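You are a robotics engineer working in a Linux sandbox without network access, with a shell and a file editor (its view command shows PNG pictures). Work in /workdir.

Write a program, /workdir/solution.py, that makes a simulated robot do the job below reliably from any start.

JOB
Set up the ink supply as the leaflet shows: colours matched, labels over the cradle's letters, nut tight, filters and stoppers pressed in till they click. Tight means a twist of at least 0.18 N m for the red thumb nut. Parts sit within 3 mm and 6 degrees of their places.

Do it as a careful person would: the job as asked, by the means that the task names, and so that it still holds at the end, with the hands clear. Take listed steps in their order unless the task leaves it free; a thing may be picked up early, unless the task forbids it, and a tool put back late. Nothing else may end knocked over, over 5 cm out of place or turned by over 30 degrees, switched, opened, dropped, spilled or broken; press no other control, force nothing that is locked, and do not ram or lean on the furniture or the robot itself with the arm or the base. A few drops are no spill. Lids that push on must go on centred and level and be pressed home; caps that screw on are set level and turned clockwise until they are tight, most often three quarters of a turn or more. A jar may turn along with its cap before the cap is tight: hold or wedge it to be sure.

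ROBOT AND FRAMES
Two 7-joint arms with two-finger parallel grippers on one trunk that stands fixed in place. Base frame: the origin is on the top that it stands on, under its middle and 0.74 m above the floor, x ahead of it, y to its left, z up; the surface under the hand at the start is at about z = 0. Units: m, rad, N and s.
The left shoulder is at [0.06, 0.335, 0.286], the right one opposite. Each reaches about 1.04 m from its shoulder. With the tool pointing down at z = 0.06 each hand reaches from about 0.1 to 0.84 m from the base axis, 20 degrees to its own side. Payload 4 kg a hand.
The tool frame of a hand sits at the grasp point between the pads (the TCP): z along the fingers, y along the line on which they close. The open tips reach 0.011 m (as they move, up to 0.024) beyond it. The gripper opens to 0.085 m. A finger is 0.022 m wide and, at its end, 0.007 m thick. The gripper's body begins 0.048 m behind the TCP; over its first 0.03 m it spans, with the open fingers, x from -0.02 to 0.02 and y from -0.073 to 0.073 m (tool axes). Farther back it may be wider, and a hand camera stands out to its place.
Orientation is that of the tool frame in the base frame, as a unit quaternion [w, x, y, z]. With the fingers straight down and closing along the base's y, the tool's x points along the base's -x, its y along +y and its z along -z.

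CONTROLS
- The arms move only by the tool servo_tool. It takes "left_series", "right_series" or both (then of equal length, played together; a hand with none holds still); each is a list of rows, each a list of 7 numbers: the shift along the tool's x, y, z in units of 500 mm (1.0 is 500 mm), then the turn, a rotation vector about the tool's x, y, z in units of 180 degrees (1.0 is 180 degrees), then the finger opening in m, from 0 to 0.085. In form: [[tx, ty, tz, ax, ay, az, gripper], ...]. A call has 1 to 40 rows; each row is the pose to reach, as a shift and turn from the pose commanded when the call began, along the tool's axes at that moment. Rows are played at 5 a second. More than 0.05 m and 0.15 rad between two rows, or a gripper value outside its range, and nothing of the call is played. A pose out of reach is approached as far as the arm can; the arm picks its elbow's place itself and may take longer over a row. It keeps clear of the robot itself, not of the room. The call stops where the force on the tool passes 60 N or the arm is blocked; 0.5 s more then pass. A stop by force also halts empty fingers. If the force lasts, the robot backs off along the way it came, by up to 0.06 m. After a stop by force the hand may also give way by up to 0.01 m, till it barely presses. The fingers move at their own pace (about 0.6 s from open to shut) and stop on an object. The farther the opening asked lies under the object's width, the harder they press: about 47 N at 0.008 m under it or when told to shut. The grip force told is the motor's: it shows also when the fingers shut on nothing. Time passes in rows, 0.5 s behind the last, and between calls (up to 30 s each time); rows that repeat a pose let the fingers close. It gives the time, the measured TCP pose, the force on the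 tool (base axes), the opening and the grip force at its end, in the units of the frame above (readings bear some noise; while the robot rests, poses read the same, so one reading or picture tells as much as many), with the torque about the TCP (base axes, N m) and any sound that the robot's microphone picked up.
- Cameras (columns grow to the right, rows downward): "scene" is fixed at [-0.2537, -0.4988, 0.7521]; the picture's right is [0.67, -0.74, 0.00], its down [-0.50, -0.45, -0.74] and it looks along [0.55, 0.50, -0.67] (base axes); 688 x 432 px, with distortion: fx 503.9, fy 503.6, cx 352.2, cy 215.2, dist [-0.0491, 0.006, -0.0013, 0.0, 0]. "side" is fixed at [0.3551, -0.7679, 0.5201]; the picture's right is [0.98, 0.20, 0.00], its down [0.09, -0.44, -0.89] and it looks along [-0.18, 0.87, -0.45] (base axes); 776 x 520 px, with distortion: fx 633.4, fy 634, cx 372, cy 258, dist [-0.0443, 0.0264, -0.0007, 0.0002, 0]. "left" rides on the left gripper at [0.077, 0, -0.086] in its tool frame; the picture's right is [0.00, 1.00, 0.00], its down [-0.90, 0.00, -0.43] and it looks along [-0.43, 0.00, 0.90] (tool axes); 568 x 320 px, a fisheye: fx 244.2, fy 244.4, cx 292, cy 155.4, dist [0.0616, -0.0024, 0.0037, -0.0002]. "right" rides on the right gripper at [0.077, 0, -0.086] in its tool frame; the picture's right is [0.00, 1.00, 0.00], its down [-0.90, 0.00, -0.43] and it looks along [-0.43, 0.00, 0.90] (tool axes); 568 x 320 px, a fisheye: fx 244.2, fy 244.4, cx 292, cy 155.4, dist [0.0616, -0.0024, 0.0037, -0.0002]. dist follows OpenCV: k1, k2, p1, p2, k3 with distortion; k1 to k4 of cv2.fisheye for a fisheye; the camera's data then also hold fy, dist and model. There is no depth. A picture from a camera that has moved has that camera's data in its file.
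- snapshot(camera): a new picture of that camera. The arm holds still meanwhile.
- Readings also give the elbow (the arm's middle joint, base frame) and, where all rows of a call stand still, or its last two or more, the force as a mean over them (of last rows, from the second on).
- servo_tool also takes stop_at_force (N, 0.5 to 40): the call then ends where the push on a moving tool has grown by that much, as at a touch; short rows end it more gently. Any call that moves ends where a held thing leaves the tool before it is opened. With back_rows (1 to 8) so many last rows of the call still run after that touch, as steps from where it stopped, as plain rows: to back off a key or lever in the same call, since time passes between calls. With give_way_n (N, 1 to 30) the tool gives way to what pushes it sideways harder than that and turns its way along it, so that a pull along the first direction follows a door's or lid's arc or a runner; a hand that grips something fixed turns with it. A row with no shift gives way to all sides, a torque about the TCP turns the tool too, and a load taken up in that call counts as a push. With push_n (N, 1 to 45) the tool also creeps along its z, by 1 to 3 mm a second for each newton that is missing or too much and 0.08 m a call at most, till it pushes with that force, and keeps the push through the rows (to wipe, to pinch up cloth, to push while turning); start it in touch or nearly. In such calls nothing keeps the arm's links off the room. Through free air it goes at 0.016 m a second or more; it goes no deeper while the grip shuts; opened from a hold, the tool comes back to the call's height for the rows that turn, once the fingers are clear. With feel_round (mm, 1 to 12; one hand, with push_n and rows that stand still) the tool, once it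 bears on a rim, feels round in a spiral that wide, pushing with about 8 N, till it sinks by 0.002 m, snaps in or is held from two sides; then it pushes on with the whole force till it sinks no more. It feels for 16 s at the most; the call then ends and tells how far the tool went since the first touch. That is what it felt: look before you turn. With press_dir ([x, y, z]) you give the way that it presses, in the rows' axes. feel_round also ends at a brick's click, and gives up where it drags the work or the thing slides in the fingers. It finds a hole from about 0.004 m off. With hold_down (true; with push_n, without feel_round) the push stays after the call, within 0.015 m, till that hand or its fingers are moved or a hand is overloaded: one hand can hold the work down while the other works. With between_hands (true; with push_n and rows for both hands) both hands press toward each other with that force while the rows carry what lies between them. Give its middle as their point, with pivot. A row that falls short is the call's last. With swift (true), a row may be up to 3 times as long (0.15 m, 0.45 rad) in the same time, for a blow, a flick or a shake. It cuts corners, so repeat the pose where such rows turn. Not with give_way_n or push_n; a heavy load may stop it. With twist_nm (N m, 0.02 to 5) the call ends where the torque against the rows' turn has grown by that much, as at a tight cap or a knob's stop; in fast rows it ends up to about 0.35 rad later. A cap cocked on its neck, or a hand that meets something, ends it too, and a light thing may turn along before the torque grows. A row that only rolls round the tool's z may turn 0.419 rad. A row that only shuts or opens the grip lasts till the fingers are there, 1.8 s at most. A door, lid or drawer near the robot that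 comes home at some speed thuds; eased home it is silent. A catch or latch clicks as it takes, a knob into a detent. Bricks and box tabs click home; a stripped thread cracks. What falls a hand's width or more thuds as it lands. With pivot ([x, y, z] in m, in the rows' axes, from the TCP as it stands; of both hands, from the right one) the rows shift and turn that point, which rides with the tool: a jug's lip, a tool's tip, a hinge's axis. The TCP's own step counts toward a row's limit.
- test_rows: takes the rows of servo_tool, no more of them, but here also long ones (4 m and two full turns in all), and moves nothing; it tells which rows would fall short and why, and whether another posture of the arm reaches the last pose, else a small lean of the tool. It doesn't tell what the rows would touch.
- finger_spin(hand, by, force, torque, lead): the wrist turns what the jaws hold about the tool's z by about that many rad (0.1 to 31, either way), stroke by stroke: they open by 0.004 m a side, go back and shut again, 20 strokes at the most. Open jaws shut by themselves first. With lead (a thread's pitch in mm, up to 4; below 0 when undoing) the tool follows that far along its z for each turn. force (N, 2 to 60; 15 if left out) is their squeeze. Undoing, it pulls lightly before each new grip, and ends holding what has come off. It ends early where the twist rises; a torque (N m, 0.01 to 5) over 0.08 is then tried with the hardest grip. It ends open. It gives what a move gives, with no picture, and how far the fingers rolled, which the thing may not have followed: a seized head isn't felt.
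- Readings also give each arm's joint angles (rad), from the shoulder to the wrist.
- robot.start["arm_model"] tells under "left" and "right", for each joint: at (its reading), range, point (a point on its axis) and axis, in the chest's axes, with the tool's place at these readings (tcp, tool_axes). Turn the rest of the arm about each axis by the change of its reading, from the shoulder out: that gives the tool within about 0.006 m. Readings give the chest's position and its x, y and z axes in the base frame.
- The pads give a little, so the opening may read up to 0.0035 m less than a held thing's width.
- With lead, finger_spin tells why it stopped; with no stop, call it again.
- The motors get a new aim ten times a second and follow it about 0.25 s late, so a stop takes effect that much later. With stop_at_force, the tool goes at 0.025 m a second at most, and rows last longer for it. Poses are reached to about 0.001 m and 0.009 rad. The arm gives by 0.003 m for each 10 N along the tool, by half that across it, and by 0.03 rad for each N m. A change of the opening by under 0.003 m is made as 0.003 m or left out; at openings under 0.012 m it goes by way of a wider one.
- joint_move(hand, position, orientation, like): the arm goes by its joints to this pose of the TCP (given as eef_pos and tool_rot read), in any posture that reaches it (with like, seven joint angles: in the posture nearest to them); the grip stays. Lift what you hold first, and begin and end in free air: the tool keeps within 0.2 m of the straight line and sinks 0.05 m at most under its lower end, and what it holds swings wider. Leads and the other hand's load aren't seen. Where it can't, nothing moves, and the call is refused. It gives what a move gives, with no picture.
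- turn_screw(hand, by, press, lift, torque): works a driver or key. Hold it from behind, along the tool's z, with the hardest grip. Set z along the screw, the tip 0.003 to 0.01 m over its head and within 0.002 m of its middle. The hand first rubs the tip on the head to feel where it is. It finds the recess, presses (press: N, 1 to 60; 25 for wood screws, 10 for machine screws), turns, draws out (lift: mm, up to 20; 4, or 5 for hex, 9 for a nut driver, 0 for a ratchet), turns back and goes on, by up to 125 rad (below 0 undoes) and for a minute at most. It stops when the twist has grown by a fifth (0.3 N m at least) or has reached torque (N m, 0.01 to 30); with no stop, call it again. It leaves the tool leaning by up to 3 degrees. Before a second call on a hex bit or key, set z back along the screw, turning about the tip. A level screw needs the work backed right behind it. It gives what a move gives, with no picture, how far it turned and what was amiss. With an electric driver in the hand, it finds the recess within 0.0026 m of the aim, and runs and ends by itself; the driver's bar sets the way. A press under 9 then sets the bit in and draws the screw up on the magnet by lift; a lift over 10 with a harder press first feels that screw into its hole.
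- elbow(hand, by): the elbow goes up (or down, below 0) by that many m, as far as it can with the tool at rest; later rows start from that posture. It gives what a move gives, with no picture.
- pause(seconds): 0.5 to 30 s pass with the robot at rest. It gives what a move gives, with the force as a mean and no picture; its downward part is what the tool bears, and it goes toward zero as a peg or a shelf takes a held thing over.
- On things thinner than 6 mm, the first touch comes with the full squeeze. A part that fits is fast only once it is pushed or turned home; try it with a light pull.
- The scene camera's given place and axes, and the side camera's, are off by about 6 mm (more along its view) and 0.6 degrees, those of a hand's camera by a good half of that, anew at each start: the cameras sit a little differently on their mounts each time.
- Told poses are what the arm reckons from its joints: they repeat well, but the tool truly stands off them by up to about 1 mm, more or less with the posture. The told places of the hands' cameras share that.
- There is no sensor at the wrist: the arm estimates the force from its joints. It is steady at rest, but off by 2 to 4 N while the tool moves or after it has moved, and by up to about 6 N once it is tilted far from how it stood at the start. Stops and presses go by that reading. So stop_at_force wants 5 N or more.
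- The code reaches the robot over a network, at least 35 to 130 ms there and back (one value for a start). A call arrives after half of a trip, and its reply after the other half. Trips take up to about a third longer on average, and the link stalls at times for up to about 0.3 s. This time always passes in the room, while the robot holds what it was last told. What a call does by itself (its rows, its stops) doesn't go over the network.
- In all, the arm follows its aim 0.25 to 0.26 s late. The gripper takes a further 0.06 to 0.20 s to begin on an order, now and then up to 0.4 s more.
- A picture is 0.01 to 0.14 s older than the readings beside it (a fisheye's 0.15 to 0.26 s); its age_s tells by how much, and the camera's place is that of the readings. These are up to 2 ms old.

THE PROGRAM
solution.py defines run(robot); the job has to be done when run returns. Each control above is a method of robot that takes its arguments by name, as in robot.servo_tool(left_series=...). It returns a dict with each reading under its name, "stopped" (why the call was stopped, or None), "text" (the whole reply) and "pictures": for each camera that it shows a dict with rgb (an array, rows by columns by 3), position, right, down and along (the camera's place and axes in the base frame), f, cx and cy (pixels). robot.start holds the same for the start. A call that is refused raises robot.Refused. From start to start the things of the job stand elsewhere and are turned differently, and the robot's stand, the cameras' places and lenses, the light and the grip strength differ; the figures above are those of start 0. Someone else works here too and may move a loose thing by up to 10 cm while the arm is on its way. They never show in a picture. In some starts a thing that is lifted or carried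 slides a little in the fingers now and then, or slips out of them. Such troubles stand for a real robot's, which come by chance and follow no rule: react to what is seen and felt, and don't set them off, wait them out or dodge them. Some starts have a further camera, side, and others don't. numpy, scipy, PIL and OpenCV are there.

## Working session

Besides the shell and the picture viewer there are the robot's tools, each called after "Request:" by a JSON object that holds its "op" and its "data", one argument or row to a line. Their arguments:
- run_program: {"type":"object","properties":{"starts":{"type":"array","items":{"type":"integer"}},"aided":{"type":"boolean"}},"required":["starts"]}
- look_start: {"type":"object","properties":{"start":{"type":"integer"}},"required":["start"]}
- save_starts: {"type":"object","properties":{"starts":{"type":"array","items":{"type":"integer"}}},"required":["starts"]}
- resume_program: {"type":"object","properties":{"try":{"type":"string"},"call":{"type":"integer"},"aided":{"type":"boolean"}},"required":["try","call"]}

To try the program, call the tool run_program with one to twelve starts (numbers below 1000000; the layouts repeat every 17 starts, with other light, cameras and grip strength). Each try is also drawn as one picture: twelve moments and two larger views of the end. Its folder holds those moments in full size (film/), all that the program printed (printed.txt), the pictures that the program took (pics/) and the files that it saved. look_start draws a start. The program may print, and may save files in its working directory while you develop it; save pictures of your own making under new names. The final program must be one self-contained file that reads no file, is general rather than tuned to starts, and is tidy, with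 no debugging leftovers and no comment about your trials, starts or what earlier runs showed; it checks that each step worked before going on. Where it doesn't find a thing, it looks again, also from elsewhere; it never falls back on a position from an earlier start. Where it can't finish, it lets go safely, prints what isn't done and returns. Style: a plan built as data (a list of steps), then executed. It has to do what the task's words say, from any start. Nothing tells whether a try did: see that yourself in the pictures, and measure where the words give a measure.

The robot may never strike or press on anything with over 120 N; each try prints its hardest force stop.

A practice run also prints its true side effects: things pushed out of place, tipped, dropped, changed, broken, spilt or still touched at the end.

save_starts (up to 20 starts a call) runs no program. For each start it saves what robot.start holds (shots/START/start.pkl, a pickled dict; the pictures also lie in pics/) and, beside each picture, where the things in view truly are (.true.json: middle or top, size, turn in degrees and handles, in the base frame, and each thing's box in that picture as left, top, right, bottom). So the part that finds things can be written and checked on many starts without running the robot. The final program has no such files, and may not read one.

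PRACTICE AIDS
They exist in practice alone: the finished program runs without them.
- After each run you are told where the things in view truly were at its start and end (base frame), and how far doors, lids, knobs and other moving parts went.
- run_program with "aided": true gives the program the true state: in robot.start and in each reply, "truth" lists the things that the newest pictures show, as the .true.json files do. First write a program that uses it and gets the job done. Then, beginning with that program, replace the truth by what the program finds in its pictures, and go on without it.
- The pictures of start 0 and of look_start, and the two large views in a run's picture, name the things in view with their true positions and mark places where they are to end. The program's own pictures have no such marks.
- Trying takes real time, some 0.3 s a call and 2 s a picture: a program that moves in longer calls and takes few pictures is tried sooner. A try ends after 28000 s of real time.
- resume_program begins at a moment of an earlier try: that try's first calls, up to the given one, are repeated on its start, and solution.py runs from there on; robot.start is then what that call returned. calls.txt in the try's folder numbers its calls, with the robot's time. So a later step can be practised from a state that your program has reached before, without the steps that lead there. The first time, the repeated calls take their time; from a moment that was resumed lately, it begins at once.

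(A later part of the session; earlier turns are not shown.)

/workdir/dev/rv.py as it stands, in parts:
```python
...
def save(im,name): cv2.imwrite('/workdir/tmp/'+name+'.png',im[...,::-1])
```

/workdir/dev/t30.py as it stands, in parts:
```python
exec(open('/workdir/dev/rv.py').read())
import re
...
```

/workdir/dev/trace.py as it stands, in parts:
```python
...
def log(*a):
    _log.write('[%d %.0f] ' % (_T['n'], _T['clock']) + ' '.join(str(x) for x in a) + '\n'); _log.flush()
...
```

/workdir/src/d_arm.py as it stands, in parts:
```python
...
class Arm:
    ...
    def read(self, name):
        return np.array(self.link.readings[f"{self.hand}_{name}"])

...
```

```bash
cd /workdir && cat src/i_fitter.py
```

```text
# ---------------------------------------------------------------- handling the parts

HOVER = 0.04        # the hand takes its last look from this far over a grip
SQUEEZE = 0.008     # the fingers are sent this far under a part's width
TOUCH = 7           # newtons that count as a touch
HARDEST = 48        # newtons beyond which a plug is not pressed further
TIGHT = 0.35        # the twist, in N m, to which the nut is driven
PATIENCE = 9        # how often the work on one part may go wrong


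class Fitter:
    """Does the steps of the leaflet.  Each of them checks its own work and may be tried again."""

    def __init__(self, robot):
        self.bench = Bench()
        self.pilot = Pilot(robot, self.bench)
        self.finder = Finder(self.pilot, self.bench)
        self.setbacks = Counter()

    def carry_out(self, step):
        """Fit the step's parts, putting off those that give trouble, and look them over; whether all went well."""
        parts = [part for part in self.bench.parts if part.kind in step.kinds]
        while True:
            todo = [self.pilot.carrier.load] if self.pilot.carrier else [part for part in parts if not part.fitted]
            part = min(todo, key=self.setbacks.__getitem__, default=None)
            if self.setbacks[part] > PATIENCE:
                return False
            try:
                self.finder.survey()
                if part:
                    step.action(self, part)
                    part.pose, part.fitted = self.bench.place_of(part), True
                elif missed := self.finder.inspect(parts):
                    self.setbacks.update(missed)
                else:
                    return True
            except Trouble as trouble:
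                print(f"{step.text}: {trouble}")
                self.setbacks[part] += 1
                self.recover()

    def recover(self):
        """Take stock of what the working hand holds, and lift it clear of whatever it was at."""
        arm = self.pilot.active
        with suppress(Trouble):
            arm.grip(arm.opening, rest=3)
            if arm.load and arm.width - arm.opening < 2.5 * MM:
                arm.load = None
            elif arm.load and not arm.holds:
                arm.grasp = replace(arm.grasp, width=arm.width, final=False)
            arm.glide(raised(arm.pose, arm.body(arm.opening)), stride=0.01)

    def stand_down(self):
        """Put down what is still held, and take both hands away from the work."""
        for _ in range(2):
            with suppress(Trouble):
                if arm := self.pilot.carrier:
                    self.put_down(Planner(self.pilot, self.bench, arm.load).plan(afresh=True))
        with suppress(Trouble):
            if arm := self.pilot.carrier:
                arm.shift(-Z * arm.pose.p[2], stride=0.008, stop_at_force=TOUCH)
                self.let_go(arm)
        for arm in self.pilot.arms:
            with suppress(Trouble):
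                self.pilot.park(arm)

    # ------------------------------------------------------------ the three ways of fitting a part

    def set_down(self, part):
        """A tank into its slot, the bar over the post, or a plug loosely into its port."""
        self.set_in(part)
        if self.pilot.carrier:
            self.let_go(self.pilot.carrier)

    def screw_on(self, nut):
        """The nut onto the post, and round till it is tight on the bar."""
        short = self.set_in(nut)
        if not self.pilot.carrier:
            self.take(nut, Planner(self.pilot, self.bench, nut).in_place(standing_grips(NUT)[0]))
        arm, tight = self.pilot.carrier, False
        home = arm.pose.p[2] - short
        try:
            while not tight and arm.pose.p[2] > home - 6 * MM:
                before = arm.pose.p[2]
                tight = "torque" in (arm.spin(31, TIGHT)["stopped"] or "")
                if not tight and before - arm.pose.p[2] < 0.3 * MM:
                    break
            cocked = tight and arm.pose.p[2] - home > 4 * MM
            if cocked:
                arm.spin(-4, 2 * TIGHT)
        finally:
            self.let_go(arm)
        if cocked or not tight:
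            raise Trouble("the nut did not run down tight on the bar")

    def plug_in(self, plug):
        """A filter or a stopper into its port, and pressed till it clicks."""
        clicks = self.pilot.link.clicks
        self.set_down(plug)
        if self.pilot.link.clicks == clicks and not self.prod(plug):
            raise Trouble(f"the {plug.name} did not click")

    # ------------------------------------------------------------ fetching

    def set_in(self, part):
        """Bring the part into its seat, unless it is there, and keep hold of it; how far short of home it then is."""
        doubtful = self.setbacks[part] % 3 == 2
        for _ in range(5):
            if not self.pilot.carrier:
                self.finder.locate(part)
            seated = not self.pilot.carrier and self.bench.sits(part, part.kind.proud)
            if seated and not doubtful:
                return part.pose.p[2] - self.bench.place_of(part).p[2]
            move = Planner(self.pilot, self.bench, part).plan(doubtful and bool(seated or self.pilot.carrier))
            if not self.pilot.carrier:
                self.take(part, move)
                self.lift(move.arm, seated)
            if move.final:
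                return self.insert(move.arm, self.offer(move))
            self.put_down(move)
            doubtful = False
        raise Trouble(f"the {part.name} cannot be taken in a way that lets it be fitted")

    def take(self, part, move):
        """Shut the fingers on the part, after a last look that it is still there."""
        arm, grip = move.arm, move.grip
        tool = move.start @ grip.tool
        self.pilot.travel(arm, tool.shifted(HOVER * Z), grip.opening, tool)
        fit = self.finder.confirm(part, [arm.look()], move.start)
        with self.pilot.noting_snag(arm, tool):
            if 0 < fit.support < 0.5 * SEEN:
                raise Trouble(f"the {part.name} is no longer where it was")
            tool = tool.shifted(fit.pose.p - move.start.p)
            arm.glide(tool.shifted(0.022 * Z))
            arm.glide(tool, stride=0.003, stop_at_force=TOUCH)
            if arm.pose.gap(tool)[0] > 3 * MM:
                raise Trouble(f"the fingers met something on their way to the {part.name}")
            arm.grip(grip.width - grip.give - SQUEEZE, rest=3)
            arm.load, arm.hold = part, grip.tool.inv().shifted(arm.pose.inv()(tool.p) * [1, 0, 1])
            arm.grasp = replace(grip, tool=arm.hold.inv())
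            if not arm.holds:
                self.let_go(arm)
                raise Trouble(f"the fingers did not close rightly on the {part.name}")
        part.pose = None

    def lift(self, arm, gently):
        """Raise the load off what it rests on; out of its own seat only `gently`, since it may be fast there."""
        start = arm.pose
        stopped = arm.shift(HOVER * Z, stride=0.004, stop_at_force=8 if gently else 25)["stopped"]
        self.check_hold(arm)
        if stopped:
            arm.glide(start, stride=0.003, stop_at_force=TOUCH)
            part = self.let_go(arm)
            part.fitted = bool(gently)
            raise Trouble(f"the {part.name} holds fast")

    @staticmethod
    def check_hold(arm):
        if not arm.holds:
            raise Trouble(f"the {arm.load.name} is not in the fingers")

    @staticmethod
    def let_go(arm):
        """Open the fingers and draw them up off the load, which stays where it is."""
        part, arm.load.pose, arm.load = arm.load, arm.load_pose, None
        arm.grip(arm.grasp.opening, rest=2)
        arm.shift(HOVER * Z, stride=0.01)
        return part

    def put_down(self, move):
        arm = move.arm
        tool = move.goal @ arm.hold.inv()
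        self.pilot.travel(arm, tool.shifted(HOVER * Z), None, tool)
        self.check_hold(arm)
        arm.glide(tool.shifted(-1 * MM * Z), stride=0.003, stop_at_force=TOUCH)
        self.check_hold(arm)
        self.let_go(arm)

    # ------------------------------------------------------------ aiming, lowering and pressing

    def offer(self, move):
        """Hold the load just over its seat; returns the seat as the hand's camera sees it."""
        arm, part = move.arm, move.arm.load
        seat, tool = self.bench.base_of(part).inv() @ move.goal, move.goal @ arm.hold.inv()
        gap = max(POST_TOP * MM + BOARD_TOP - (move.goal.p[2] + part.kind.foot + part.kind.depth), 0) + 0.012
        self.pilot.travel(arm, tool.shifted(Z * (part.kind.depth + gap)), None, tool)
        part.offered = True
        goal = self.sight(arm, seat)
        if self.miss(arm, goal) > 2 * MM:
            self.hover(arm, goal, gap)
        for _ in range(3):
            self.hover(arm, goal, 4 * MM)
            goal = self.sight(arm, seat)
            if self.miss(arm, goal) < 1.5 * MM:
                break
        for gap in (3, 2, 1.5, 2, 1.5):
            self.hover(arm, goal, gap * MM)
            if gap < 3 and self.miss(arm, goal) < 0.4 * MM:
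                break
        return goal

    def sight(self, arm, seat):
        """Where the load has to go, by one picture that shows both it and its seat."""
        self.check_hold(arm)
        view = arm.look()
        self.finder.in_hand(arm, view)
        goal = self.finder.base_in(view, arm) @ seat
        if arm.load.kind.round:
            goal = Pose(swing(arm.load_pose.R[:, 2], goal.R[:, 2]) @ arm.load_pose.R, goal.p)
        return goal

    @staticmethod
    def miss(arm, goal):
        """How far the load's foot is from the line down to its goal."""
        foot = arm.load.kind.foot * Z
        return np.linalg.norm((arm.load_pose(foot) - goal(foot))[:2])

    @staticmethod
    def hover(arm, goal, gap):
        """Bring the load over its goal, with its foot `gap` short of the first touch."""
        over = goal.shifted(Z * (arm.load.kind.depth + gap))
        descent = {"stride": 0.005, "stop_at_force": TOUCH} if arm.load_pose.p[2] > over.p[2] + 0.005 else {}
        if stopped := arm.glide(over @ arm.hold.inv(), rest=3, **descent)["stopped"]:
            raise Trouble(f"the {arm.load.name} did not get over its seat ({stopped})")

    def lower(self, arm, goal):
        """Lower the load till it touches; how far short of the goal it then is."""
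        short = arm.load_pose.p[2] - goal.p[2]
        reply = arm.shift(-Z * (short + 9 * MM), stride=0.001 if short < 0.02 else 0.002, stop_at_force=TOUCH)
        self.check_hold(arm)
        short = arm.load_pose.p[2] - goal.p[2]
        if not reply["stopped"] or short < -4 * MM:
            raise Trouble(f"the {arm.load.name} met no seat")
        return short

    def insert(self, arm, goal):
        """Lower the load into its seat, feeling for the way in if it lands on the rim; how far short it stays."""
        with self.pilot.noting_snag(arm, goal @ arm.hold.inv()):
            short = self.lower(arm, goal)
            if short > arm.load.kind.proud:
                arm.glide(arm.pose, rest=4, push_n=9, feel_round=4, press_dir=(-arm.pose.R[2]).tolist())
                short = self.lower(arm, goal)
            if short > arm.load.kind.proud:
                raise Trouble(f"the {arm.load.name} caught on its way in")
        return short

    def prod(self, plug):
        """Press on a plug that stands in its port with the tips of the shut fingers; whether it clicked."""
        top, clicks = shape_body(plug.kind.shape).points[:, 2].max(), self.pilot.link.clicks
        grip = grips_at((top + 5 * MM) * Z, -Z, Y, 0.0, 0.0, False, 0.0)[0]
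        move = Planner(self.pilot, self.bench, plug).in_place(grip)
        arm, tool = move.arm, move.start @ grip.tool
        self.pilot.travel(arm, tool.shifted(0.015 * Z), 0.0, tool)
        home = self.bench.place_of(plug).p[2] + top + tip_reach(0)
        arm.shift(Z * (home - 9 * MM - arm.pose.p[2]), stride=0.001, stop_at_force=TOUCH)
        if -3.5 * MM < arm.pose.p[2] - home < plug.kind.proud:
            self.press(arm, clicks)
        arm.shift(HOVER * Z, stride=0.01)
        return arm.link.clicks > clicks

    @staticmethod
    def press(arm, clicks):
        """Push harder and harder till there is one more click, giving way sideways; at the hardest, rock a little."""
        aim, bias, rocks = arm.pose.p, arm.force * [1, 1, 0], spins(3) * 3
        while arm.link.clicks == clicks and rocks and np.linalg.norm(aim - arm.pose.p) < 0.05:
            step = -Z if arm.force[2] < HARDEST else rocks.pop()(X)
            step = 2.5 * MM * step + 0.25 * MM * (arm.force - bias) * [1, 1, 0]
            if arm.shift(step, rest=2)["stopped"]:
                return
            aim = aim + step
        arm.shift(arm.pose.p - aim, stride=0.004)


# ---------------------------------------------------------------- the plan

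@dataclass
class Step:
    text: str
    kinds: tuple            # the parts that have to be in their places after it
    action: Callable        # fits one of them


PLAN = [
    Step("stand the tanks in their slots, labels over the letters", (TANK,), Fitter.set_down),
    Step("lay the clamp bar over the post", (BAR,), Fitter.set_down),
    Step("tighten the thumb nut", (NUT,), Fitter.screw_on),
    Step("press the air filters into the narrow ports", (FILTER,), Fitter.plug_in),
    Step("press each stopper into the wide port of its colour", (FILTER, STOPPER), Fitter.plug_in),
]


def run(robot):
    fitter = Fitter(robot)
    undone = list(itertools.dropwhile(fitter.carry_out, PLAN))
    fitter.stand_down()
    for step in undone:
        print(f"Not done: {step.text}.")
    missing = [part.name for part in fitter.bench.parts if not part.fitted]
    print(f"Not in place: {', '.join(missing)}." if missing else "All parts of the ink supply are fitted.")
```

```bash
cd /workdir && cat dev/trace.py dev/expbase.py dev/full.py dev/res.py dev/dbg.py
```

```text
# ---- development tracing
import pickle, time, sys, traceback, builtins
np.set_printoptions(precision=2, suppress=True, linewidth=200)
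_log = open('log.txt', 'w'); _T = {'n': 0, 'pics': [], 'truth': {}, 'clock': 0, 't0': time.time()}
def log(*a):
    _log.write('[%d %.0f] ' % (_T['n'], _T['clock']) + ' '.join(str(x) for x in a) + '\n'); _log.flush()
def fmt(P): return '%s z%s' % (P.p * 1000, P.R[:, 2]) + ' yaw %.1f' % (P.yaw / DEG)
def dfmt(P): return '%s mm %s deg' % (P.p * 1000, rotvec(P.R) / DEG)
class Spy:
    def __init__(s, robot): s.r = robot; s.start = robot.start; s.Refused = robot.Refused; s.last = robot.start
    def __getattr__(s, name):
        def f(**k):
            try: r = getattr(s.r, name)(**k)
            except s.r.Refused as e:
                log('  REFUSED', name, e, {a: np.array(b) for a, b in k.items() if a in ('position','orientation','like')}); _T['refused']=k; raise
            _T['n'] += 1
            if name == 'snapshot':
                c = k['camera']; p = dict(r['pictures'][c]); p.update(cam=c, n=_T['n'], truth=r.get('truth'), opening=s.last.get(c + '_gripper_width'),
                    tool=(s.last.get(c + '_eef_pos'), s.last.get(c + '_tool_rot')))
                _T['pics'].append(p); log('  snap', c, '#%d' % (len(_T['pics']) - 1))
            elif name != 'test_rows':
                h = k.get('hand') or ('left' if 'left_series' in k else 'right'); s.last = r; _T['clock'] = r['clock']
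                o = {a: b for a, b in k.items() if a not in ('left_series', 'right_series', 'position', 'orientation', 'like', 'hand')}
                extra = {a: (b[:90].replace('the force on the tool changed by as much as was asked','FORCE') if a == 'stopped' else b) for a, b in r.items() if not a.startswith(('left', 'right', 'chest', 'clock', 'text', 'pictures', 'truth', 'stopped ')) and b is not None}
                tail = [l for l in r['text'].split('\n') if l.strip() and not l.startswith(('left', 'right', 'chest', 'clock', 'stopped', 'heard'))]
                log('  ', name[:5], h[0], o or '', 'p', np.array(r[h + '_eef_pos']) * 1000, 'F', np.array(r[h + '_ft_force']).round(0), 'w %.1f' % (r[h + '_gripper_width'] * 1000),
                    ('q %s' % np.array(r[h + '_joint angles'])) if name == 'joint_move' or _T.get('q') else '', extra or '', tail or '')
            return r
        return f
def save_log():
    pickle.dump(_T['pics'], open('log.pkl', 'wb')); log('real time %.0f' % (time.time() - _T['t0']))
def dump(F,name):
    b,pil=F.bench,F.pilot; d=lambda P:None if P is None else (P.R,P.p)
    pickle.dump(dict(n=_T['n'],board=d(b.board),cradle=d(b.cradle),parts=[(d(p.pose),p.fitted) for p in b.parts],
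        arms=[(a.lens.error,a.lens.gains,a.opening,b.parts.index(a.load) if a.load else None,d(a.hold),a.grasp and (d(a.grasp.tool),a.grasp.width,a.grasp.cost,a.grasp.final,a.grasp.margin,a.grasp.give)) for a in pil.arms],
        crew=[pil.arms.index(a) for a in pil.crew],active=pil.arms.index(pil.active),start=_T['start']),open('s_%s.pkl'%name,'wb')); log('DUMPED',name,'call',_T['n'])
def restore(robot,path):
    s=pickle.load(open(path,'rb')); u=lambda x:None if x is None else Pose(*x); _T['start']=s['start']
    robot.start={**s['start'],**robot.start}; robot.last=robot.start
    F=Fitter(robot); b,pil=F.bench,F.pilot; b.board,b.cradle=u(s['board']),u(s['cradle'])
    for p,(P,f) in zip(b.parts,s['parts']): p.pose,p.fitted=u(P),f
    for a,(e,g,o,l,h,G) in zip(pil.arms,s['arms']):
        a.lens.error,a.lens.gains,a.opening,a.load,a.hold=e,g,o,None if l is None else b.parts[l],u(h); a.grasp=G and Grip(u(G[0]),*G[1:])
    pil.active=pil.arms[s['active']]; pil.crew=[pil.arms[k] for k in s['crew']]; _T['n']=s['n']; F.finder.surveyed=True
    return F
def truths(name):
    T=_T['pics'][-1]['truth'] if _T['pics'] else None
    if not T: return []
    T=T if isinstance(T,list) else T['things']
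    return [t for t in T if name in t['name']]
def tname(part):
    return {TANK:part.colour+' ink',BAR:'clamp bar',NUT:'nut',FILTER:'filter',STOPPER:part.colour+' stopper'}[part.kind]
def terr(part,pose):
    T=truths(tname(part))
    if not T or pose is None: return ''
    pts=shape_body(part.kind.shape).points; m=pose((pts.max(0)+pts.min(0))/2)
    t=min(T,key=lambda t:np.linalg.norm(t['centre']-m)); return 'ERR %s tilt %s/%.0f'%(((m-t['centre'])*1000).round(1),t['tilt'],angle(pose.R[:,2],Z)/DEG)
def wrap(cls,name,after,before=None):
    f=getattr(cls,name); static=isinstance(cls.__dict__[name],staticmethod)
    def g(*a,**k):
        x=before(*a,**k) if before else None
        t=time.time(); r=f(*a,**k); _T['dt']=time.time()-t
        after(r,x,*a,**k); return r
    setattr(cls,name,staticmethod(g) if static else g)
wrap(Finder,'tune_lens',lambda r,x,s,arm,e:log('lens',arm.hand,len(r),arm.lens.error[:3]*1000,arm.lens.error[3:]/DEG,'cradle',fmt(s.bench.cradle)))
wrap(Finder,'read_letters',lambda r,x,s,v:log('letters: cradle',fmt(s.bench.cradle),[(t['centre'],t['yaw']) for t in truths('cradle')]))
wrap(Finder,'search',lambda r,x,s,w,v=None:log('search %.0fs:'%_T['dt'],[(p.name[:9],None if p.pose is None else (p.pose.p*1000).round().astype(int).tolist()) for p in s.bench.parts if not p.fitted]))
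wrap(Finder,'locate',lambda r,x,s,p:log('located',p.name,fmt(p.pose),terr(p,p.pose)))
wrap(Finder,'confirm',lambda r,x,s,p,v,g:(len(v)==1 or _T.get('insp')) and log('confirm',p.name,'%.2f n %d'%(r.support,r.count),'moved',(r.pose.p-g.p)*1000,rotvec(r.pose.R@g.R.T)/DEG,terr(p,r.pose)))
wrap(Finder,'in_hand',lambda r,x,s,arm,v:log('in_hand %.2f n %d'%(r.support,r.count),'moved',(arm.hold.p-x.p)*1000,rotvec(arm.hold.R@x.R.T)/DEG,terr(arm.load,r.pose)),lambda s,arm,v:arm.hold)
wrap(Finder,'base_in',lambda r,x,s,v,arm:log('base_in',['%.2f/%d'%(f.support,f.count) for f in _T['fits'][-1-(arm.load.base is not None):]],'moved',(r.p-x.p)*1000,rotvec(r.R@x.R.T)/DEG,'load rel',dfmt((r@arm.load.seat).inv()@arm.load_pose)),lambda s,v,arm:s.bench.base_of(arm.load))
wrap(Planner,"plan",lambda r,x,s,*a,**k:log("plan %.0fs"%_T["dt"],s.part.name,r.arm.hand,"cost %.1f final %d lean %.0f"%(r.cost,r.final,angle(r.grip.tool.R[:,2],-Z)/DEG),"w %.1f+%.0f"%(r.grip.width*1000,r.grip.margin*1000),"goal",fmt(r.goal)))
wrap(Fitter,'lower',lambda r,x,*a:log('lower: short %.1f'%(r*1000)))
_real_run=run
def run(robot):
    _T['start']={k:v for k,v in robot.start.items() if k!='pictures'}
    try: _run(Spy(robot))
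    except Exception: log(traceback.format_exc())
    save_log()
def _after_action(r,x,s,part): log('FITTED',part.name,terr(part,s.bench.place_of(part))); _T['dump']=part
for _st in PLAN:
    def _mk(f):
        def g(s,part):
            f(s,part); log('FITTED',part.name); part.pose,part.fitted=s.bench.place_of(part),True; dump(s,'p%d'%s.bench.parts.index(part))
        return g
    _st.action=_mk(_st.action)
wrap(Fitter,'recover',lambda r,x,s:dump(s,'r%d'%_T['n']))
wrap(Fitter,'press',lambda r,x,arm,c:log('press:',arm.link.clicks-c))
wrap(Finder,'survey',lambda r,x,s:x or dump(_T['F'],'survey'),lambda s:s.surveyed)
wrap(Finder,'inspect',lambda r,x,s,p:(log('inspect: missed',[q.name for q in r]),_T.update(insp=0)),lambda s,p:_T.update(insp=1))
wrap(Finder,'fit_cradle',lambda r,x,s,g,v:_T.get('insp') and log('fit_cradle %.2f'%r.support,(r.pose.p-g.p)*1000))
wrap(Finder,'label_votes',lambda r,x,s,t,p,v:_T.get('insp') and log('label %.1f'%r))
_init=Fitter.__init__
def _init2(s,robot): _init(s,robot); _T['F']=s
Fitter.__init__=_init2
def print(*a): log('TROUBLE' if ': the' in a[0] or ': no' in a[0] or 'refused' in a[0] else 'SAYS',a[0].split(': ',1)[-1] if not a[0].startswith('Not') else a[0]); builtins.print(*a)
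_refine=refine
def refine(shape,*a,**k):
    f=_refine(shape,*a,**k); _T['fits']=_T.get('fits',[])[-3:]+[f]; return f
class Cut(Exception): pass
def _cut(r,x,s,w,v=None):
    _T['searches']=_T.get('searches',0)+(_T['dt']>0)
    _T['lost']=_T.get('lost',0)+any(p.pose is None for p in w)
    if _T['lost']>=2 or _T['searches']>9 or _T['clock']>3600: raise Cut('too many searches')
wrap(Finder,'search',_cut)
def _cut2(r,x,s):
    if _T['clock']>4500 or sum(s.setbacks.values())>16: raise Cut('too long')
wrap(Fitter,'recover',_cut2)
def _run(robot): _real_run(robot)
def resumed(path,before=None):
    def go(robot):
        F=restore(robot,path)
        if before: before(F)
        undone=list(itertools.dropwhile(F.carry_out,[s for s in PLAN if any(not p.fitted for p in F.bench.parts if p.kind in s.kinds)])); F.stand_down(); log('UNDONE',[s.text for s in undone])
    return go
_route0=Pilot._route
def _route1(self,arm,target,onward,hand,obstacles):
    try: return _route0(self,arm,target,onward,hand,obstacles)
    except Trouble:
        log('ROUTE from',fmt(arm.pose),arm.joints,'to',fmt(target),'gaps',obstacles.gap(hand.placed(arm.pose)),obstacles.gap(hand.placed(target)),self.bench.obstacles(arm.load).gap(hand.placed(target)))
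        q,s=arm.chain.postures(onward); log(len(q),q[np.argsort(s)[:3]],np.sort(s)[:3])
        for k in np.argsort(s)[:2]:
            J=arm.chain.place(q[k])[0]; log('forearm',obstacles.solids.distance(np.linspace(J[3],J[5],5)),arm.chain.follow(q[k],onward,raised(target,hand)))
        raise
Pilot._route=_route1
```

```bash
cd /workdir && for r in 34 35 36 40 41 42 43; do echo "== $r"; grep -v -E "DUMPED" runs/028_start$r/printed.txt | cut -c1-150 | tail -25; done
```

```text
== 34
stand the tanks in their slots, labels over the letters: the black tank caught on its way in
stand the tanks in their slots, labels over the letters: the black tank caught on its way in
press the air filters into the narrow ports: no clear way for the left arm
press the air filters into the narrow ports: no clear way for the left arm
press each stopper into the wide port of its colour: no clear way for the left arm
press each stopper into the wide port of its colour: the left hand fell short of its aim (stopped (left hand): the held thing left the tool; the comma
All parts of the ink supply are fitted.
== 35
stand the tanks in their slots, labels over the letters: the magenta tank caught on its way in
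stand the tanks in their slots, labels over the letters: the magenta tank caught on its way in
press the air filters into the narrow ports: the fingers did not close rightly on the filter of the black tank
press the air filters into the narrow ports: the filter of the cyan tank is not in the fingers
press the air filters into the narrow ports: the seat of the filter of the magenta tank is not where it was
press the air filters into the narrow ports: the seat of the filter of the magenta tank is not where it was
press the air filters into the narrow ports: the filter of the magenta tank is not in the fingers
press the air filters into the narrow ports: the filter of the black tank did not get over its seat (stopped in row 7 (right hand): the held thing lef
press the air filters into the narrow ports: the filter of the cyan tank is not to be found
== 36
lay the clamp bar over the post: the clamp bar caught on its way in
press the air filters into the narrow ports: the seat of the filter of the cyan tank is not where it was
press the air filters into the narrow ports: the filter of the cyan tank is not in the fingers
press the air filters into the narrow ports: no clear way for the right arm
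press the air filters into the narrow ports: no clear way for the right arm
press the air filters into the narrow ports: no clear way for the right arm
press the air filters into the narrow ports: no clear way for the right arm
press the air filters into the narrow ports: no clear way for the right arm
press the air filters into the narrow ports: the filter of the cyan tank is not to be found
press the air filters into the narrow ports: the left hand fell short of its aim (stopped in row 6 (left hand): the held thing left the tool; the comm
press the air filters into the narrow ports: no clear way for the right arm
press the air filters into the narrow ports: no clear way for the right arm
== 40
stand the tanks in their slots, labels over the letters: the magenta tank caught on its way in
stand the tanks in their slots, labels over the letters: the magenta tank caught on its way in
lay the clamp bar over the post: the clamp bar caught on its way in
lay the clamp bar over the post: the clamp bar caught on its way in
tighten the thumb nut: the nut did not run down tight on the bar
press the air filters into the narrow ports: the seat of the filter of the black tank is not where it was
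press the air filters into the narrow ports: the seat of the filter of the black tank is not where it was
press the air filters into the narrow ports: the right hand fell short of its aim (stopped in row 2 (right hand): the held thing left the tool; the co
press the air filters into the narrow ports: the seat of the filter of the cyan tank is not where it was
press the air filters into the narrow ports: the seat of the filter of the cyan tank is not where it was
All parts of the ink supply are fitted.
== 41
press the air filters into the narrow ports: the filter of the yellow tank is no longer where it was
press the air filters into the narrow ports: the filter of the magenta tank did not click
press the air filters into the narrow ports: the seat of the filter of the yellow tank is not where it was
press the air filters into the narrow ports: the filter of the magenta tank is not to be found
== 42
press the air filters into the narrow ports: the seat of the filter of the cyan tank is not where it was
press the air filters into the narrow ports: the filter of the cyan tank is not in the fingers
press the air filters into the narrow ports: no clear way for the right arm
press the air filters into the narrow ports: no clear way for the right arm
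press the air filters into the narrow ports: the filter of the cyan tank is no longer where it was
press the air filters into the narrow ports: the seat of the filter of the cyan tank is not where it was
press each stopper into the wide port of its colour: the right hand fell short of its aim (stopped (right hand): the held thing left the tool; the com
All parts of the ink supply are fitted.
== 43
press the air filters into the narrow ports: the seat of the filter of the yellow tank is not where it was
All parts of the ink supply are fitted.
```

```bash
cd /workdir && for r in 34 35 36 40 41 42 43; do echo "== $r"; grep -E "base_in|in_hand|TROUBLE" runs/028_start$r/log.txt | grep -B2 "not where it was" | cut -c1-170; done; 
```

```text
== 34
== 35
[436 1127] base_in ['0.63/15', '0.39/12'] moved [-0.25  0.83  0.22] [ 0.02 -0.01 -0.29] load rel [ 0.36 -0.13 27.45] mm [  -1.58    0.33 -179.99] deg
[438 1130] in_hand 0.67 n 66 moved [ 0.27 -0.05 -0.19] [ 0.05  1.67 -0.2 ] ERR [-0.6 -1.3  0.3] tilt 1/2
[438 1130] TROUBLE the seat of the filter of the magenta tank is not where it was
--
[469 1230] base_in ['0.56/10', '0.66/14'] moved [-0.49  0.67  0.29] [ 0.   -0.   -0.54] load rel [ 0.2   0.21 28.27] mm [   1.62    0.37 -179.32] deg
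[471 1233] in_hand 0.64 n 63 moved [ 0.24 -0.11 -0.29] [-0.04  1.74  0.21] ERR [-0.4 -1.3  0.1] tilt 0/1
[471 1233] TROUBLE the seat of the filter of the magenta tank is not where it was
== 36
[363 1011] base_in ['0.72/50', '0.64/48'] moved [ 1.45 -0.17  0.08] [-0.03  0.04  0.17] load rel [-0.51 -1.5  27.03] mm [  -1.01   -0.09 -135.1 ] deg
[365 1014] in_hand 0.71 n 78 moved [-0.3  -0.07  0.32] [ 0.04 -0.01  0.15] ERR [-1.7  1.6  0.9] tilt 1/0
[365 1014] TROUBLE the seat of the filter of the cyan tank is not where it was
== 40
[449 1235] base_in ['0.64/58', '0.52/65'] moved [ 0.82 -0.97  0.01] [ 0.12 -0.01 -0.54] load rel [ 0.76 -1.01 28.7 ] mm [ 0.86 -0.96 60.62] deg
[451 1238] in_hand 0.73 n 76 moved [ 0.21 -0.07 -0.42] [ 0.02 -0.73  0.11] ERR [-0.2 -1.5  0.3] tilt 0/1
[451 1238] TROUBLE the seat of the filter of the black tank is not where it was
--
[486 1340] base_in ['0.59/44', '0.43/52'] moved [ 0.32 -0.31  0.16] [-0.02  0.04  0.26] load rel [ 0.17  0.35 27.93] mm [-0.77  1.76 60.02] deg
[488 1344] in_hand 0.72 n 77 moved [-0.05 -0.19  0.1 ] [ 0.07 -0.04  0.28] ERR [-1.2 -0.6  0.6] tilt 2/0
[488 1344] TROUBLE the seat of the filter of the black tank is not where it was
--
[546 1520] base_in ['0.41/15', '0.42/57'] moved [1.94 1.57 0.13] [0.01 0.02 0.78] load rel [-1.2   1.71 26.36] mm [  -1.77   -0.41 -165.4 ] deg
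[549 1524] in_hand 0.71 n 81 moved [ 0.2  -0.03 -0.42] [-0.   -0.95  0.05] ERR [-0.5 -1.3  0.9] tilt 0/1
[549 1524] TROUBLE the seat of the filter of the cyan tank is not where it was
--
[591 1627] base_in ['0.59/22', '0.37/35'] moved [-0.38  1.79  0.36] [ 0.03 -0.04  0.54] load rel [-2.13 -0.41 10.69] mm [  -1.69    0.12 -165.56] deg
[593 1629] in_hand 0.67 n 82 moved [-0.13  0.01  0.22] [-0.    0.34  0.03] ERR [-1.  -1.5  0.9] tilt 1/0
[593 1629] TROUBLE the seat of the filter of the cyan tank is not where it was
== 41
[459 1141] TROUBLE the filter of the magenta tank did not click
[533 1361] in_hand 0.64 n 98 moved [-1.56  0.09  0.62] [0.   1.87 0.03] ERR [ 0.8 -0.8  0.4] tilt 2/2
[533 1361] TROUBLE the seat of the filter of the yellow tank is not where it was
== 42
[308 906] base_in ['0.58/291', '0.58/121'] moved [0.12 0.2  0.14] [ 0.12  0.14 -0.43] load rel [-0.09  0.22 11.26] mm [-0.05 -0.47 75.88] deg
[386 1107] in_hand 0.62 n 75 moved [-0.04  0.21  0.71] [ 0.03 -2.33  0.15] ERR [ 1.6  0.5 -0.5] tilt 1/3
[386 1107] TROUBLE the seat of the filter of the cyan tank is not where it was
--
[612 1717] TROUBLE the filter of the cyan tank is no longer where it was
[634 1762] in_hand 0.66 n 111 moved [0.81 0.02 1.38] [ 0.06  3.01 -0.28] ERR [ 2.5 -0.7 -0. ] tilt 3/3
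[634 1762] TROUBLE the seat of the filter of the cyan tank is not where it was
== 43
[375 1059] base_in ['0.68/243', '0.60/120'] moved [ 0.04 -1.43  0.45] [ 0.01  0.12 -0.32] load rel [-0.32  0.75 11.15] mm [ 0.53 -0.35 75.43] deg
[419 1163] in_hand 0.65 n 108 moved [-0.53  1.33  0.7 ] [ 0.66 -0.46 -0.57] ERR [3.4 1.5 3. ] tilt 1/1
[419 1163] TROUBLE the seat of the filter of the yellow tank is not where it was
```

```bash
cd /workdir && for r in 34 35 36 40 41 42 43; do grep -E "base_in \['[0-9./]+', " runs/028_start$r/log.txt | sed -E "s/.*base_in //; s/moved.*//" | tr -d "[]',\n"; echo; done; cat dev/rv.py dev/load.py
```

```text
0.71/286 0.56/158 0.69/292 0.62/127 0.82/43 0.76/68 0.74/125 0.70/75 0.75/80 0.74/77 0.72/91 0.75/68 0.77/121 0.69/141 0.75/203 0.72/109 0.69/166 0.71/156 0.67/221 0.65/148 0.47/253 0.57/157 0.48/247 0.58/131 0.61/229 0.52/178 0.66/285 0.56/173 0.72/237 0.66/172 0.74/275 0.65/164 
0.69/50 0.72/83 0.66/38 0.67/45 0.71/39 0.66/54 0.67/58 0.82/71 0.65/56 0.63/52 0.63/15 0.39/12 0.56/10 0.66/14 0.65/80 0.65/72 
0.72/179 0.67/155 0.72/237 0.68/120 0.72/50 0.64/48 0.73/64 0.65/196 0.69/119 0.60/168 0.75/219 0.71/138 0.71/269 0.73/103 
0.64/58 0.52/65 0.59/44 0.43/52 0.41/15 0.42/57 0.44/20 0.60/53 0.59/22 0.37/35 0.62/95 0.50/197 0.59/134 0.58/173 0.62/144 0.57/175 0.47/25 0.66/68 0.47/26 0.52/46 0.71/204 0.62/141 0.68/268 0.60/105 0.65/243 0.41/160 0.68/281 0.46/130 0.63/154 0.62/156 0.66/211 0.59/148 0.55/252 0.54/180 0.55/281 0.52/172 0.61/244 0.73/158 0.63/260 0.74/144 0.59/263 0.67/171 0.62/272 0.64/165 
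0.41/45 0.47/59 0.48/49 0.51/38 0.61/65 0.63/50 0.59/67 0.54/25 0.00/0 0.68/48 0.23/2 0.45/26 0.16/1 0.55/39 0.33/3 0.41/23 0.74/275 0.63/142 0.71/268 0.68/106 
0.57/292 0.54/156 0.58/291 0.58/121 0.61/227 0.69/155 0.58/257 0.61/137 0.63/15 0.58/49 0.65/34 0.34/18 0.70/64 0.54/154 0.72/135 0.50/154 0.67/276 0.50/180 0.69/282 0.52/172 0.78/54 0.79/93 0.67/190 0.73/116 0.74/239 0.65/170 0.74/270 0.65/167 0.68/235 0.59/174 0.71/245 0.63/161 
0.68/223 0.62/153 0.67/243 0.67/122 0.67/225 0.59/154 0.68/243 0.60/120 0.65/218 0.65/152 0.73/269 0.65/117 0.54/130 0.72/170 0.61/152 0.67/173 0.68/213 0.68/169 0.68/259 0.64/160 0.68/148 0.71/155 0.70/210 0.72/147 0.67/253 0.74/171 0.65/270 0.76/161 0.68/245 0.78/157 0.74/266 0.77/149 
exec(open('/workdir/dev/load.py').read())
def state(path):
    s=pickle.load(open(path,'rb')); u=lambda x:None if x is None else Pose(*x)
    b=Bench(); b.board,b.cradle=u(s['board']),u(s['cradle'])
    for p,(P,f) in zip(b.parts,s['parts']): p.pose,p.fitted=u(P),f
    lens={}
    for h,a in zip(HANDS,s['arms']): lens[h]=Lens(); lens[h].error,lens[h].gains=a[0],a[1]
    return b,lens,s
def views(run,lens):
    V={}
    for p in pickle.load(open(f'/workdir/runs/{run}/log.pkl','rb')):
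        v=View(p,lens[p['cam']],min(p['opening'],OPEN)); v.hand=p['cam']; v.n=p['n']; T=p['truth']; v.truth=T if isinstance(T,list) or T is None else T['things']; V[p['n']]=v
    return V
def true(v,name): return [t for t in v.truth if name in t['name']]
def save(im,name): cv2.imwrite('/workdir/tmp/'+name+'.png',im[...,::-1])
import sys,pickle,glob,time; sys.path.insert(0,'/workdir')
for _f in sorted(glob.glob('/workdir/src/*.py')): exec(compile(open(_f).read(),_f,'exec'))
from dev.mont import mont
np.set_printoptions(precision=3,suppress=True,linewidth=170)
def draw(view,items,scale=2,r=None,screens=None,at=None):
    im=cv2.resize(view.rgb,None,fx=scale,fy=scale,interpolation=cv2.INTER_CUBIC)
    for shape,pose in items:
        pts,n,o,s=find_edges(view,shape,pose,screens,2)
        for q,oo,ss in zip(view.project(pts),o,s):
            cv2.circle(im,tuple(np.round((q+.5)*scale-.5).astype(int)),1 if scale>2 else 0,(0,255,0) if ss>0.1 and abs(oo)<0.8 else (255,0,0),-1)
    if r:
        c=(view.project(items[0][1].p if at is None else at)+.5)*scale
        im=cv2.getRectSubPix(im,(int(2*r*scale),int(2*r*scale)),(float(np.clip(c[0],0,im.shape[1]-1)),float(np.clip(c[1],0,im.shape[0]-1))))
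    return im[::-1,::-1].copy()
```

```bash
cd /workdir && cat dev/mont.py; cat > dev/t40.py <<'E'
exec(open('/workdir/dev/rv.py').read())
ims=[]
for run,ns in (('028_start35',(436,438)),('028_start36',(363,365)),('028_start40',(449,451)),('028_start41',(533,)),('028_start42',(386,634)),('028_start43',(419,))):
    P={p['n']:p for p in pickle.load(open(f'/workdir/runs/{run}/log.pkl','rb'))}
    for n in ns:
        im=np.asarray(P[n]['rgb'])[::-1,::-1].copy(); cv2.putText(im,f'{run[-2:]} {n}',(5,20),0,.6,(255,255,0),2); ims.append(im)
while len(ims)%3: ims.append(0*ims[0])
save(np.vstack([np.hstack(ims[i:i+3]) for i in range(0,len(ims),3)]),'a')
E
python3 dev/t40.py; for r in 35 36 40 41 42 43; do echo == $r; grep -E "plan .*filter|TROUBLE|FITTED fil" runs/028_start$r/log.txt | cut -c1-130; done
```

```text
import sys
from PIL import Image
def mont(files,out,cols=2,scale=1.0,rot=0,crop=None):
    ims=[Image.open(f).convert('RGB') if isinstance(f,str) else Image.fromarray(f) for f in files]
    if crop: ims=[i.crop(crop) for i in ims]
    if rot: ims=[i.rotate(rot,expand=True) for i in ims]
    ims=[i.resize((int(i.width*scale),int(i.height*scale)),Image.LANCZOS) for i in ims]
    w=max(i.width for i in ims);h=max(i.height for i in ims)
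    W=Image.new('RGB',(w*cols,h*((len(ims)+cols-1)//cols)))
    for j,i in enumerate(ims): W.paste(i,(j%cols*w,j//cols*h))
    W.save(out)
== 35
[190 431] TROUBLE the magenta tank caught on its way in
[201 466] TROUBLE the magenta tank caught on its way in
[321 877] plan 0s filter of the black tank right cost 2.5 final 1 lean 75 w 16.0+12 goal [ 313.38 -252.91  122.  ] z[0. 0. 1.] yaw
[331 900] TROUBLE the fingers did not close rightly on the filter of the black tank
[341 919] plan 0s filter of the cyan tank right cost 2.0 final 1 lean 75 w 16.0+12 goal [ 280.05 -393.61  122.  ] z[0. 0. 1.] yaw 
[367 976] TROUBLE the filter of the cyan tank is not in the fingers
[380 1003] plan 1s filter of the yellow tank right cost 2.1 final 1 lean 75 w 16.0+12 goal [ 304.59 -290.03  122.  ] z[0. 0. 1.] y
[416 1081] FITTED filter of the yellow tank
[424 1097] plan 0s filter of the magenta tank right cost 2.8 final 1 lean 75 w 16.0+12 goal [ 288.85 -356.49  122.  ] z[0. 0. 1.] 
[438 1130] TROUBLE the seat of the filter of the magenta tank is not where it was
[465 1217] plan 0s filter of the magenta tank right cost 0.6 final 1 lean 78 w 16.0+12 goal [ 288.71 -356.42  122.  ] z[0. 0. 1.] 
[471 1233] TROUBLE the seat of the filter of the magenta tank is not where it was
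[502 1330] plan 4s filter of the magenta tank right cost 2.5 final 0 lean 78 w 16.0+12 goal [407.02 -90.5   17.  ] z[ 0.31 -0.95  
[504 1340] TROUBLE the filter of the magenta tank is not in the fingers
[598 1655] plan 1s filter of the black tank right cost 2.5 final 1 lean 75 w 16.0+12 goal [ 313.24 -252.89  122.  ] z[0. 0. 1.] ya
[616 1697] TROUBLE the filter of the black tank did not get over its seat (stopped in row 7 (right hand): the held thing left the 
[873 2646] TROUBLE the filter of the cyan tank is not to be found
== 36
[204 487] TROUBLE the clamp bar caught on its way in
[286 842] plan 7s filter of the black tank right cost 4.9 final 0 lean 90 w 23.2+12 goal [404.75   9.68  17.  ] z[-0.81  0.59  0. 
[309 892] plan 0s filter of the black tank right cost 2.2 final 1 lean 41 w 16.0+12 goal [ 379.72 -321.95  122.  ] z[0. 0. 1.] yaw
[344 966] FITTED filter of the black tank
[350 976] plan 0s filter of the cyan tank right cost 3.7 final 1 lean 75 w 16.0+12 goal [ 378.41 -176.81  122.  ] z[0. 0. 1.] yaw 
[365 1014] TROUBLE the seat of the filter of the cyan tank is not where it was
[402 1118] plan 0s filter of the cyan tank right cost 0.2 final 1 lean 76 w 16.0+12 goal [ 379.14 -176.25  122.  ] z[0. 0. 1.] yaw
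[405 1131] TROUBLE the filter of the cyan tank is not in the fingers
[413 1149] plan 7s filter of the yellow tank right cost 4.6 final 0 lean 90 w 18.9+12 goal [404.75   9.68  17.  ] z[ 0.81 -0.59  0
[435 1205] plan 0s filter of the yellow tank right cost 2.1 final 1 lean 41 w 16.0+12 goal [ 379.21 -282.26  122.  ] z[0. 0. 1.] y
[443 1226] TROUBLE no clear way for the right arm
[445 1232] plan 0s filter of the yellow tank right cost 0.8 final 1 lean 41 w 16.0+12 goal [ 379.21 -282.26  122.  ] z[0. 0. 1.] y
[445 1232] TROUBLE no clear way for the right arm
[447 1236] plan 4s filter of the yellow tank right cost 3.1 final 0 lean 41 w 16.0+12 goal [404.75   9.68  17.  ] z[ 0.81 -0.59  0
[451 1248] TROUBLE no clear way for the right arm
[453 1255] TROUBLE no clear way for the right arm
[455 1259] TROUBLE no clear way for the right arm
[619 1799] TROUBLE the filter of the cyan tank is not to be found
[630 1832] plan 0s filter of the magenta tank left cost 2.0 final 1 lean 75 w 16.0+12 goal [ 380.8  -216.04  122.  ] z[0. 0. 1.] y
[640 1855] TROUBLE the left hand fell short of its aim (stopped in row 6 (left hand): the held thing left the tool; the commanded 
[705 2074] plan 0s filter of the cyan tank right cost 2.7 final 1 lean 75 w 16.0+12 goal [ 379.01 -176.88  122.  ] z[0. 0. 1.] yaw
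[734 2148] FITTED filter of the cyan tank
[743 2168] plan 1s filter of the yellow tank right cost 2.6 final 1 lean 50 w 16.0+12 goal [ 380.23 -283.87  122.  ] z[0. 0. 1.] y
[751 2189] TROUBLE no clear way for the right arm
[753 2196] plan 0s filter of the yellow tank right cost 1.0 final 1 lean 50 w 16.0+12 goal [ 380.23 -283.87  122.  ] z[0. 0. 1.] y
[753 2196] TROUBLE no clear way for the right arm
[755 2200] plan 6s filter of the yellow tank right cost 3.5 final 0 lean 50 w 16.0+12 goal [404.75   9.68  17.  ] z[ 0.81 -0.59  0
[775 2259] plan 1s filter of the yellow tank right cost 3.8 final 1 lean 41 w 16.0+12 goal [ 380.23 -283.87  122.  ] z[0. 0. 1.] y
[807 2336] FITTED filter of the yellow tank
== 40
[193 496] TROUBLE the magenta tank caught on its way in
[206 534] TROUBLE the magenta tank caught on its way in
[278 685] TROUBLE the clamp bar caught on its way in
[297 730] TROUBLE the clamp bar caught on its way in
[371 992] TROUBLE the nut did not run down tight on the bar
[407 1129] plan 6s filter of the black tank right cost 7.1 final 0 lean 90 w 23.2+12 goal [406.04  69.71  17.  ] z[0.81 0.59 0.  ]
[435 1200] plan 0s filter of the black tank right cost 2.3 final 1 lean 75 w 16.0+12 goal [327.72 -76.97 122.  ] z[0. 0. 1.] yaw 1
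[451 1238] TROUBLE the seat of the filter of the black tank is not where it was
[482 1326] plan 0s filter of the black tank right cost 0.3 final 1 lean 77 w 16.0+12 goal [327.7  -77.46 122.  ] z[0. 0. 1.] yaw 1
[488 1344] TROUBLE the seat of the filter of the black tank is not where it was
[519 1440] plan 4s filter of the black tank right cost 2.4 final 0 lean 75 w 16.0+12 goal [406.04  69.71  17.  ] z[ 0.81 -0.59  0.
[521 1458] TROUBLE the right hand fell short of its aim (stopped in row 2 (right hand): the held thing left the tool; the commande
[532 1489] plan 0s filter of the cyan tank right cost 3.2 final 1 lean 89 w 16.0+12 goal [ 325.46 -221.99  122.  ] z[0. 0. 1.] yaw
[549 1524] TROUBLE the seat of the filter of the cyan tank is not where it was
[581 1599] plan 0s filter of the cyan tank right cost 0.2 final 1 lean 91 w 16.0+12 goal [ 325.25 -222.09  122.  ] z[0. 0. 1.] yaw
[593 1629] TROUBLE the seat of the filter of the cyan tank is not where it was
[625 1722] plan 4s filter of the cyan tank right cost 2.7 final 0 lean 91 w 16.0+12 goal [406.04  69.71  17.  ] z[-1.  0.  0.] yaw
[637 1753] plan 1s filter of the cyan tank right cost 2.3 final 1 lean 75 w 16.0+12 goal [ 325.38 -222.13  122.  ] z[0. 0. 1.] yaw
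[672 1830] FITTED filter of the cyan tank
[681 1846] plan 0s filter of the yellow tank right cost 2.3 final 1 lean 75 w 16.0+12 goal [ 326.17 -115.33  122.  ] z[0. 0. 1.] y
[716 1929] FITTED filter of the yellow tank
[759 2053] plan 8s filter of the magenta tank right cost 7.1 final 0 lean 90 w 23.2+12 goal [406.04  69.71  17.  ] z[0.81 0.59 0. 
[785 2124] plan 1s filter of the magenta tank left cost 2.9 final 1 lean 41 w 16.0+12 goal [ 326.11 -183.54  122.  ] z[0. 0. 1.] y
[820 2200] FITTED filter of the magenta tank
[830 2223] plan 0s filter of the black tank right cost 2.2 final 1 lean 41 w 16.0+12 goal [328.77 -75.95 122.  ] z[0. 0. 1.] yaw 1
[863 2299] FITTED filter of the black tank
== 41
[292 799] plan 0s filter of the black tank right cost 2.6 final 1 lean 75 w 16.0+12 goal [ 350.9  -275.75  122.  ] z[0. 0. 1.] yaw
[332 886] FITTED filter of the black tank
[341 904] plan 1s filter of the cyan tank right cost 2.5 final 1 lean 75 w 16.0+12 goal [ 244.5  -373.67  122.  ] z[0. 0. 1.] yaw 
[377 976] FITTED filter of the cyan tank
[386 996] plan 1s filter of the yellow tank right cost 3.1 final 1 lean 89 w 16.0+12 goal [ 322.7  -302.73  122.  ] z[0. 0. 1.] ya
[390 1004] TROUBLE the filter of the yellow tank is no longer where it was
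[400 1019] plan 1s filter of the magenta tank right cost 4.9 final 1 lean 75 w 16.0+12 goal [ 272.73 -349.29  122.  ] z[0. 0. 1.] 
[459 1141] TROUBLE the filter of the magenta tank did not click
[520 1336] plan 0s filter of the yellow tank right cost 3.5 final 1 lean 89 w 16.0+12 goal [ 324.81 -302.33  122.  ] z[0. 0. 1.] y
[533 1361] TROUBLE the seat of the filter of the yellow tank is not where it was
[560 1440] plan 4s filter of the yellow tank right cost 3.5 final 0 lean 91 w 16.0+12 goal [405.63 -89.97  17.  ] z[0.81 0.59 0.  
[575 1479] plan 1s filter of the yellow tank left cost 2.9 final 1 lean 41 w 16.0+12 goal [ 323.85 -302.86  122.  ] z[0. 0. 1.] ya
[617 1571] FITTED filter of the yellow tank
[758 2050] TROUBLE the filter of the magenta tank is not to be found
== 42
[263 807] plan 6s filter of the black tank right cost 6.0 final 0 lean 73 w 16.0+12 goal [403.92  70.51  17.  ] z[ 0.31 -0.95  0. 
[289 867] plan 1s filter of the black tank right cost 1.9 final 1 lean 41 w 16.0+12 goal [ 379.7  -221.52  122.  ] z[0. 0. 1.] yaw
[323 932] FITTED filter of the black tank
[371 1073] plan 0s filter of the cyan tank right cost 2.3 final 1 lean 75 w 16.0+12 goal [379.47 -76.74 122.  ] z[0. 0. 1.] yaw 15
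[386 1107] TROUBLE the seat of the filter of the cyan tank is not where it was
[415 1173] plan 0s filter of the cyan tank right cost 0.3 final 1 lean 77 w 16.0+12 goal [382.   -76.74 122.  ] z[0. 0. 1.] yaw 14
[418 1185] TROUBLE the filter of the cyan tank is not in the fingers
[427 1205] plan 7s filter of the yellow tank right cost 5.4 final 0 lean 90 w 23.2+12 goal [403.92  70.51  17.  ] z[ 0.81 -0.59  0
[447 1260] plan 0s filter of the yellow tank right cost 2.1 final 1 lean 41 w 16.0+12 goal [ 381.86 -183.19  122.  ] z[0. 0. 1.] y
[456 1281] TROUBLE no clear way for the right arm
[458 1287] plan 0s filter of the yellow tank right cost 0.8 final 1 lean 41 w 16.0+12 goal [ 381.86 -183.19  122.  ] z[0. 0. 1.] y
[458 1287] TROUBLE no clear way for the right arm
[460 1291] plan 4s filter of the yellow tank right cost 3.1 final 0 lean 41 w 16.0+12 goal [403.92  70.51  17.  ] z[ 0.81 -0.59  0
[474 1332] plan 1s filter of the yellow tank right cost 2.7 final 1 lean 50 w 16.0+12 goal [ 381.86 -183.19  122.  ] z[0. 0. 1.] y
[510 1415] FITTED filter of the yellow tank
[516 1424] plan 0s filter of the magenta tank right cost 2.4 final 1 lean 75 w 16.0+12 goal [ 381.33 -114.73  122.  ] z[0. 0. 1.] 
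[552 1504] FITTED filter of the magenta tank
[608 1709] plan 0s filter of the cyan tank right cost 1.7 final 1 lean 75 w 16.0+12 goal [379.63 -76.79 122.  ] z[0. 0. 1.] yaw 15
[612 1717] TROUBLE the filter of the cyan tank is no longer where it was
[621 1736] plan 0s filter of the cyan tank right cost 1.7 final 1 lean 75 w 16.0+12 goal [379.63 -76.79 122.  ] z[0. 0. 1.] yaw 15
[634 1762] TROUBLE the seat of the filter of the cyan tank is not where it was
[668 1870] plan 0s filter of the cyan tank right cost 0.2 final 1 lean 78 w 16.0+12 goal [381.93 -76.78 122.  ] z[0. 0. 1.] yaw 15
[694 1922] FITTED filter of the cyan tank
[721 2009] TROUBLE the right hand fell short of its aim (stopped (right hand): the held thing left the tool; the commanded pose is
== 43
[272 809] plan 6s filter of the black tank right cost 6.2 final 0 lean 99 w 16.0+12 goal [403.27   9.48  17.  ] z[ 0.81 -0.59  0. 
[294 858] plan 0s filter of the black tank right cost 2.0 final 1 lean 41 w 16.0+12 goal [ 450.92 -132.96  122.  ] z[0. 0. 1.] yaw
[326 935] FITTED filter of the black tank
[334 952] plan 6s filter of the cyan tank right cost 5.8 final 0 lean 90 w 16.0+12 goal [403.27   9.48  17.  ] z[ 0.81 -0.59  0.  
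[361 1022] plan 0s filter of the cyan tank right cost 1.8 final 1 lean 41 w 16.0+12 goal [ 312.14 -172.63  122.  ] z[0. 0. 1.] yaw
[391 1092] FITTED filter of the cyan tank
[398 1109] plan 0s filter of the yellow tank left cost 2.9 final 1 lean 41 w 16.0+12 goal [ 415.06 -143.48  122.  ] z[0. 0. 1.] ya
[419 1163] TROUBLE the seat of the filter of the yellow tank is not where it was
[440 1233] plan 0s filter of the yellow tank left cost 0.5 final 1 lean 41 w 16.0+12 goal [ 418.32 -142.14  122.  ] z[0. 0. 1.] ya
[467 1292] FITTED filter of the yellow tank
[472 1299] plan 1s filter of the magenta tank left cost 1.7 final 1 lean 17 w 16.0+12 goal [ 353.29 -162.92  122.  ] z[0. 0. 1.] y
[501 1355] FITTED filter of the magenta tank
```

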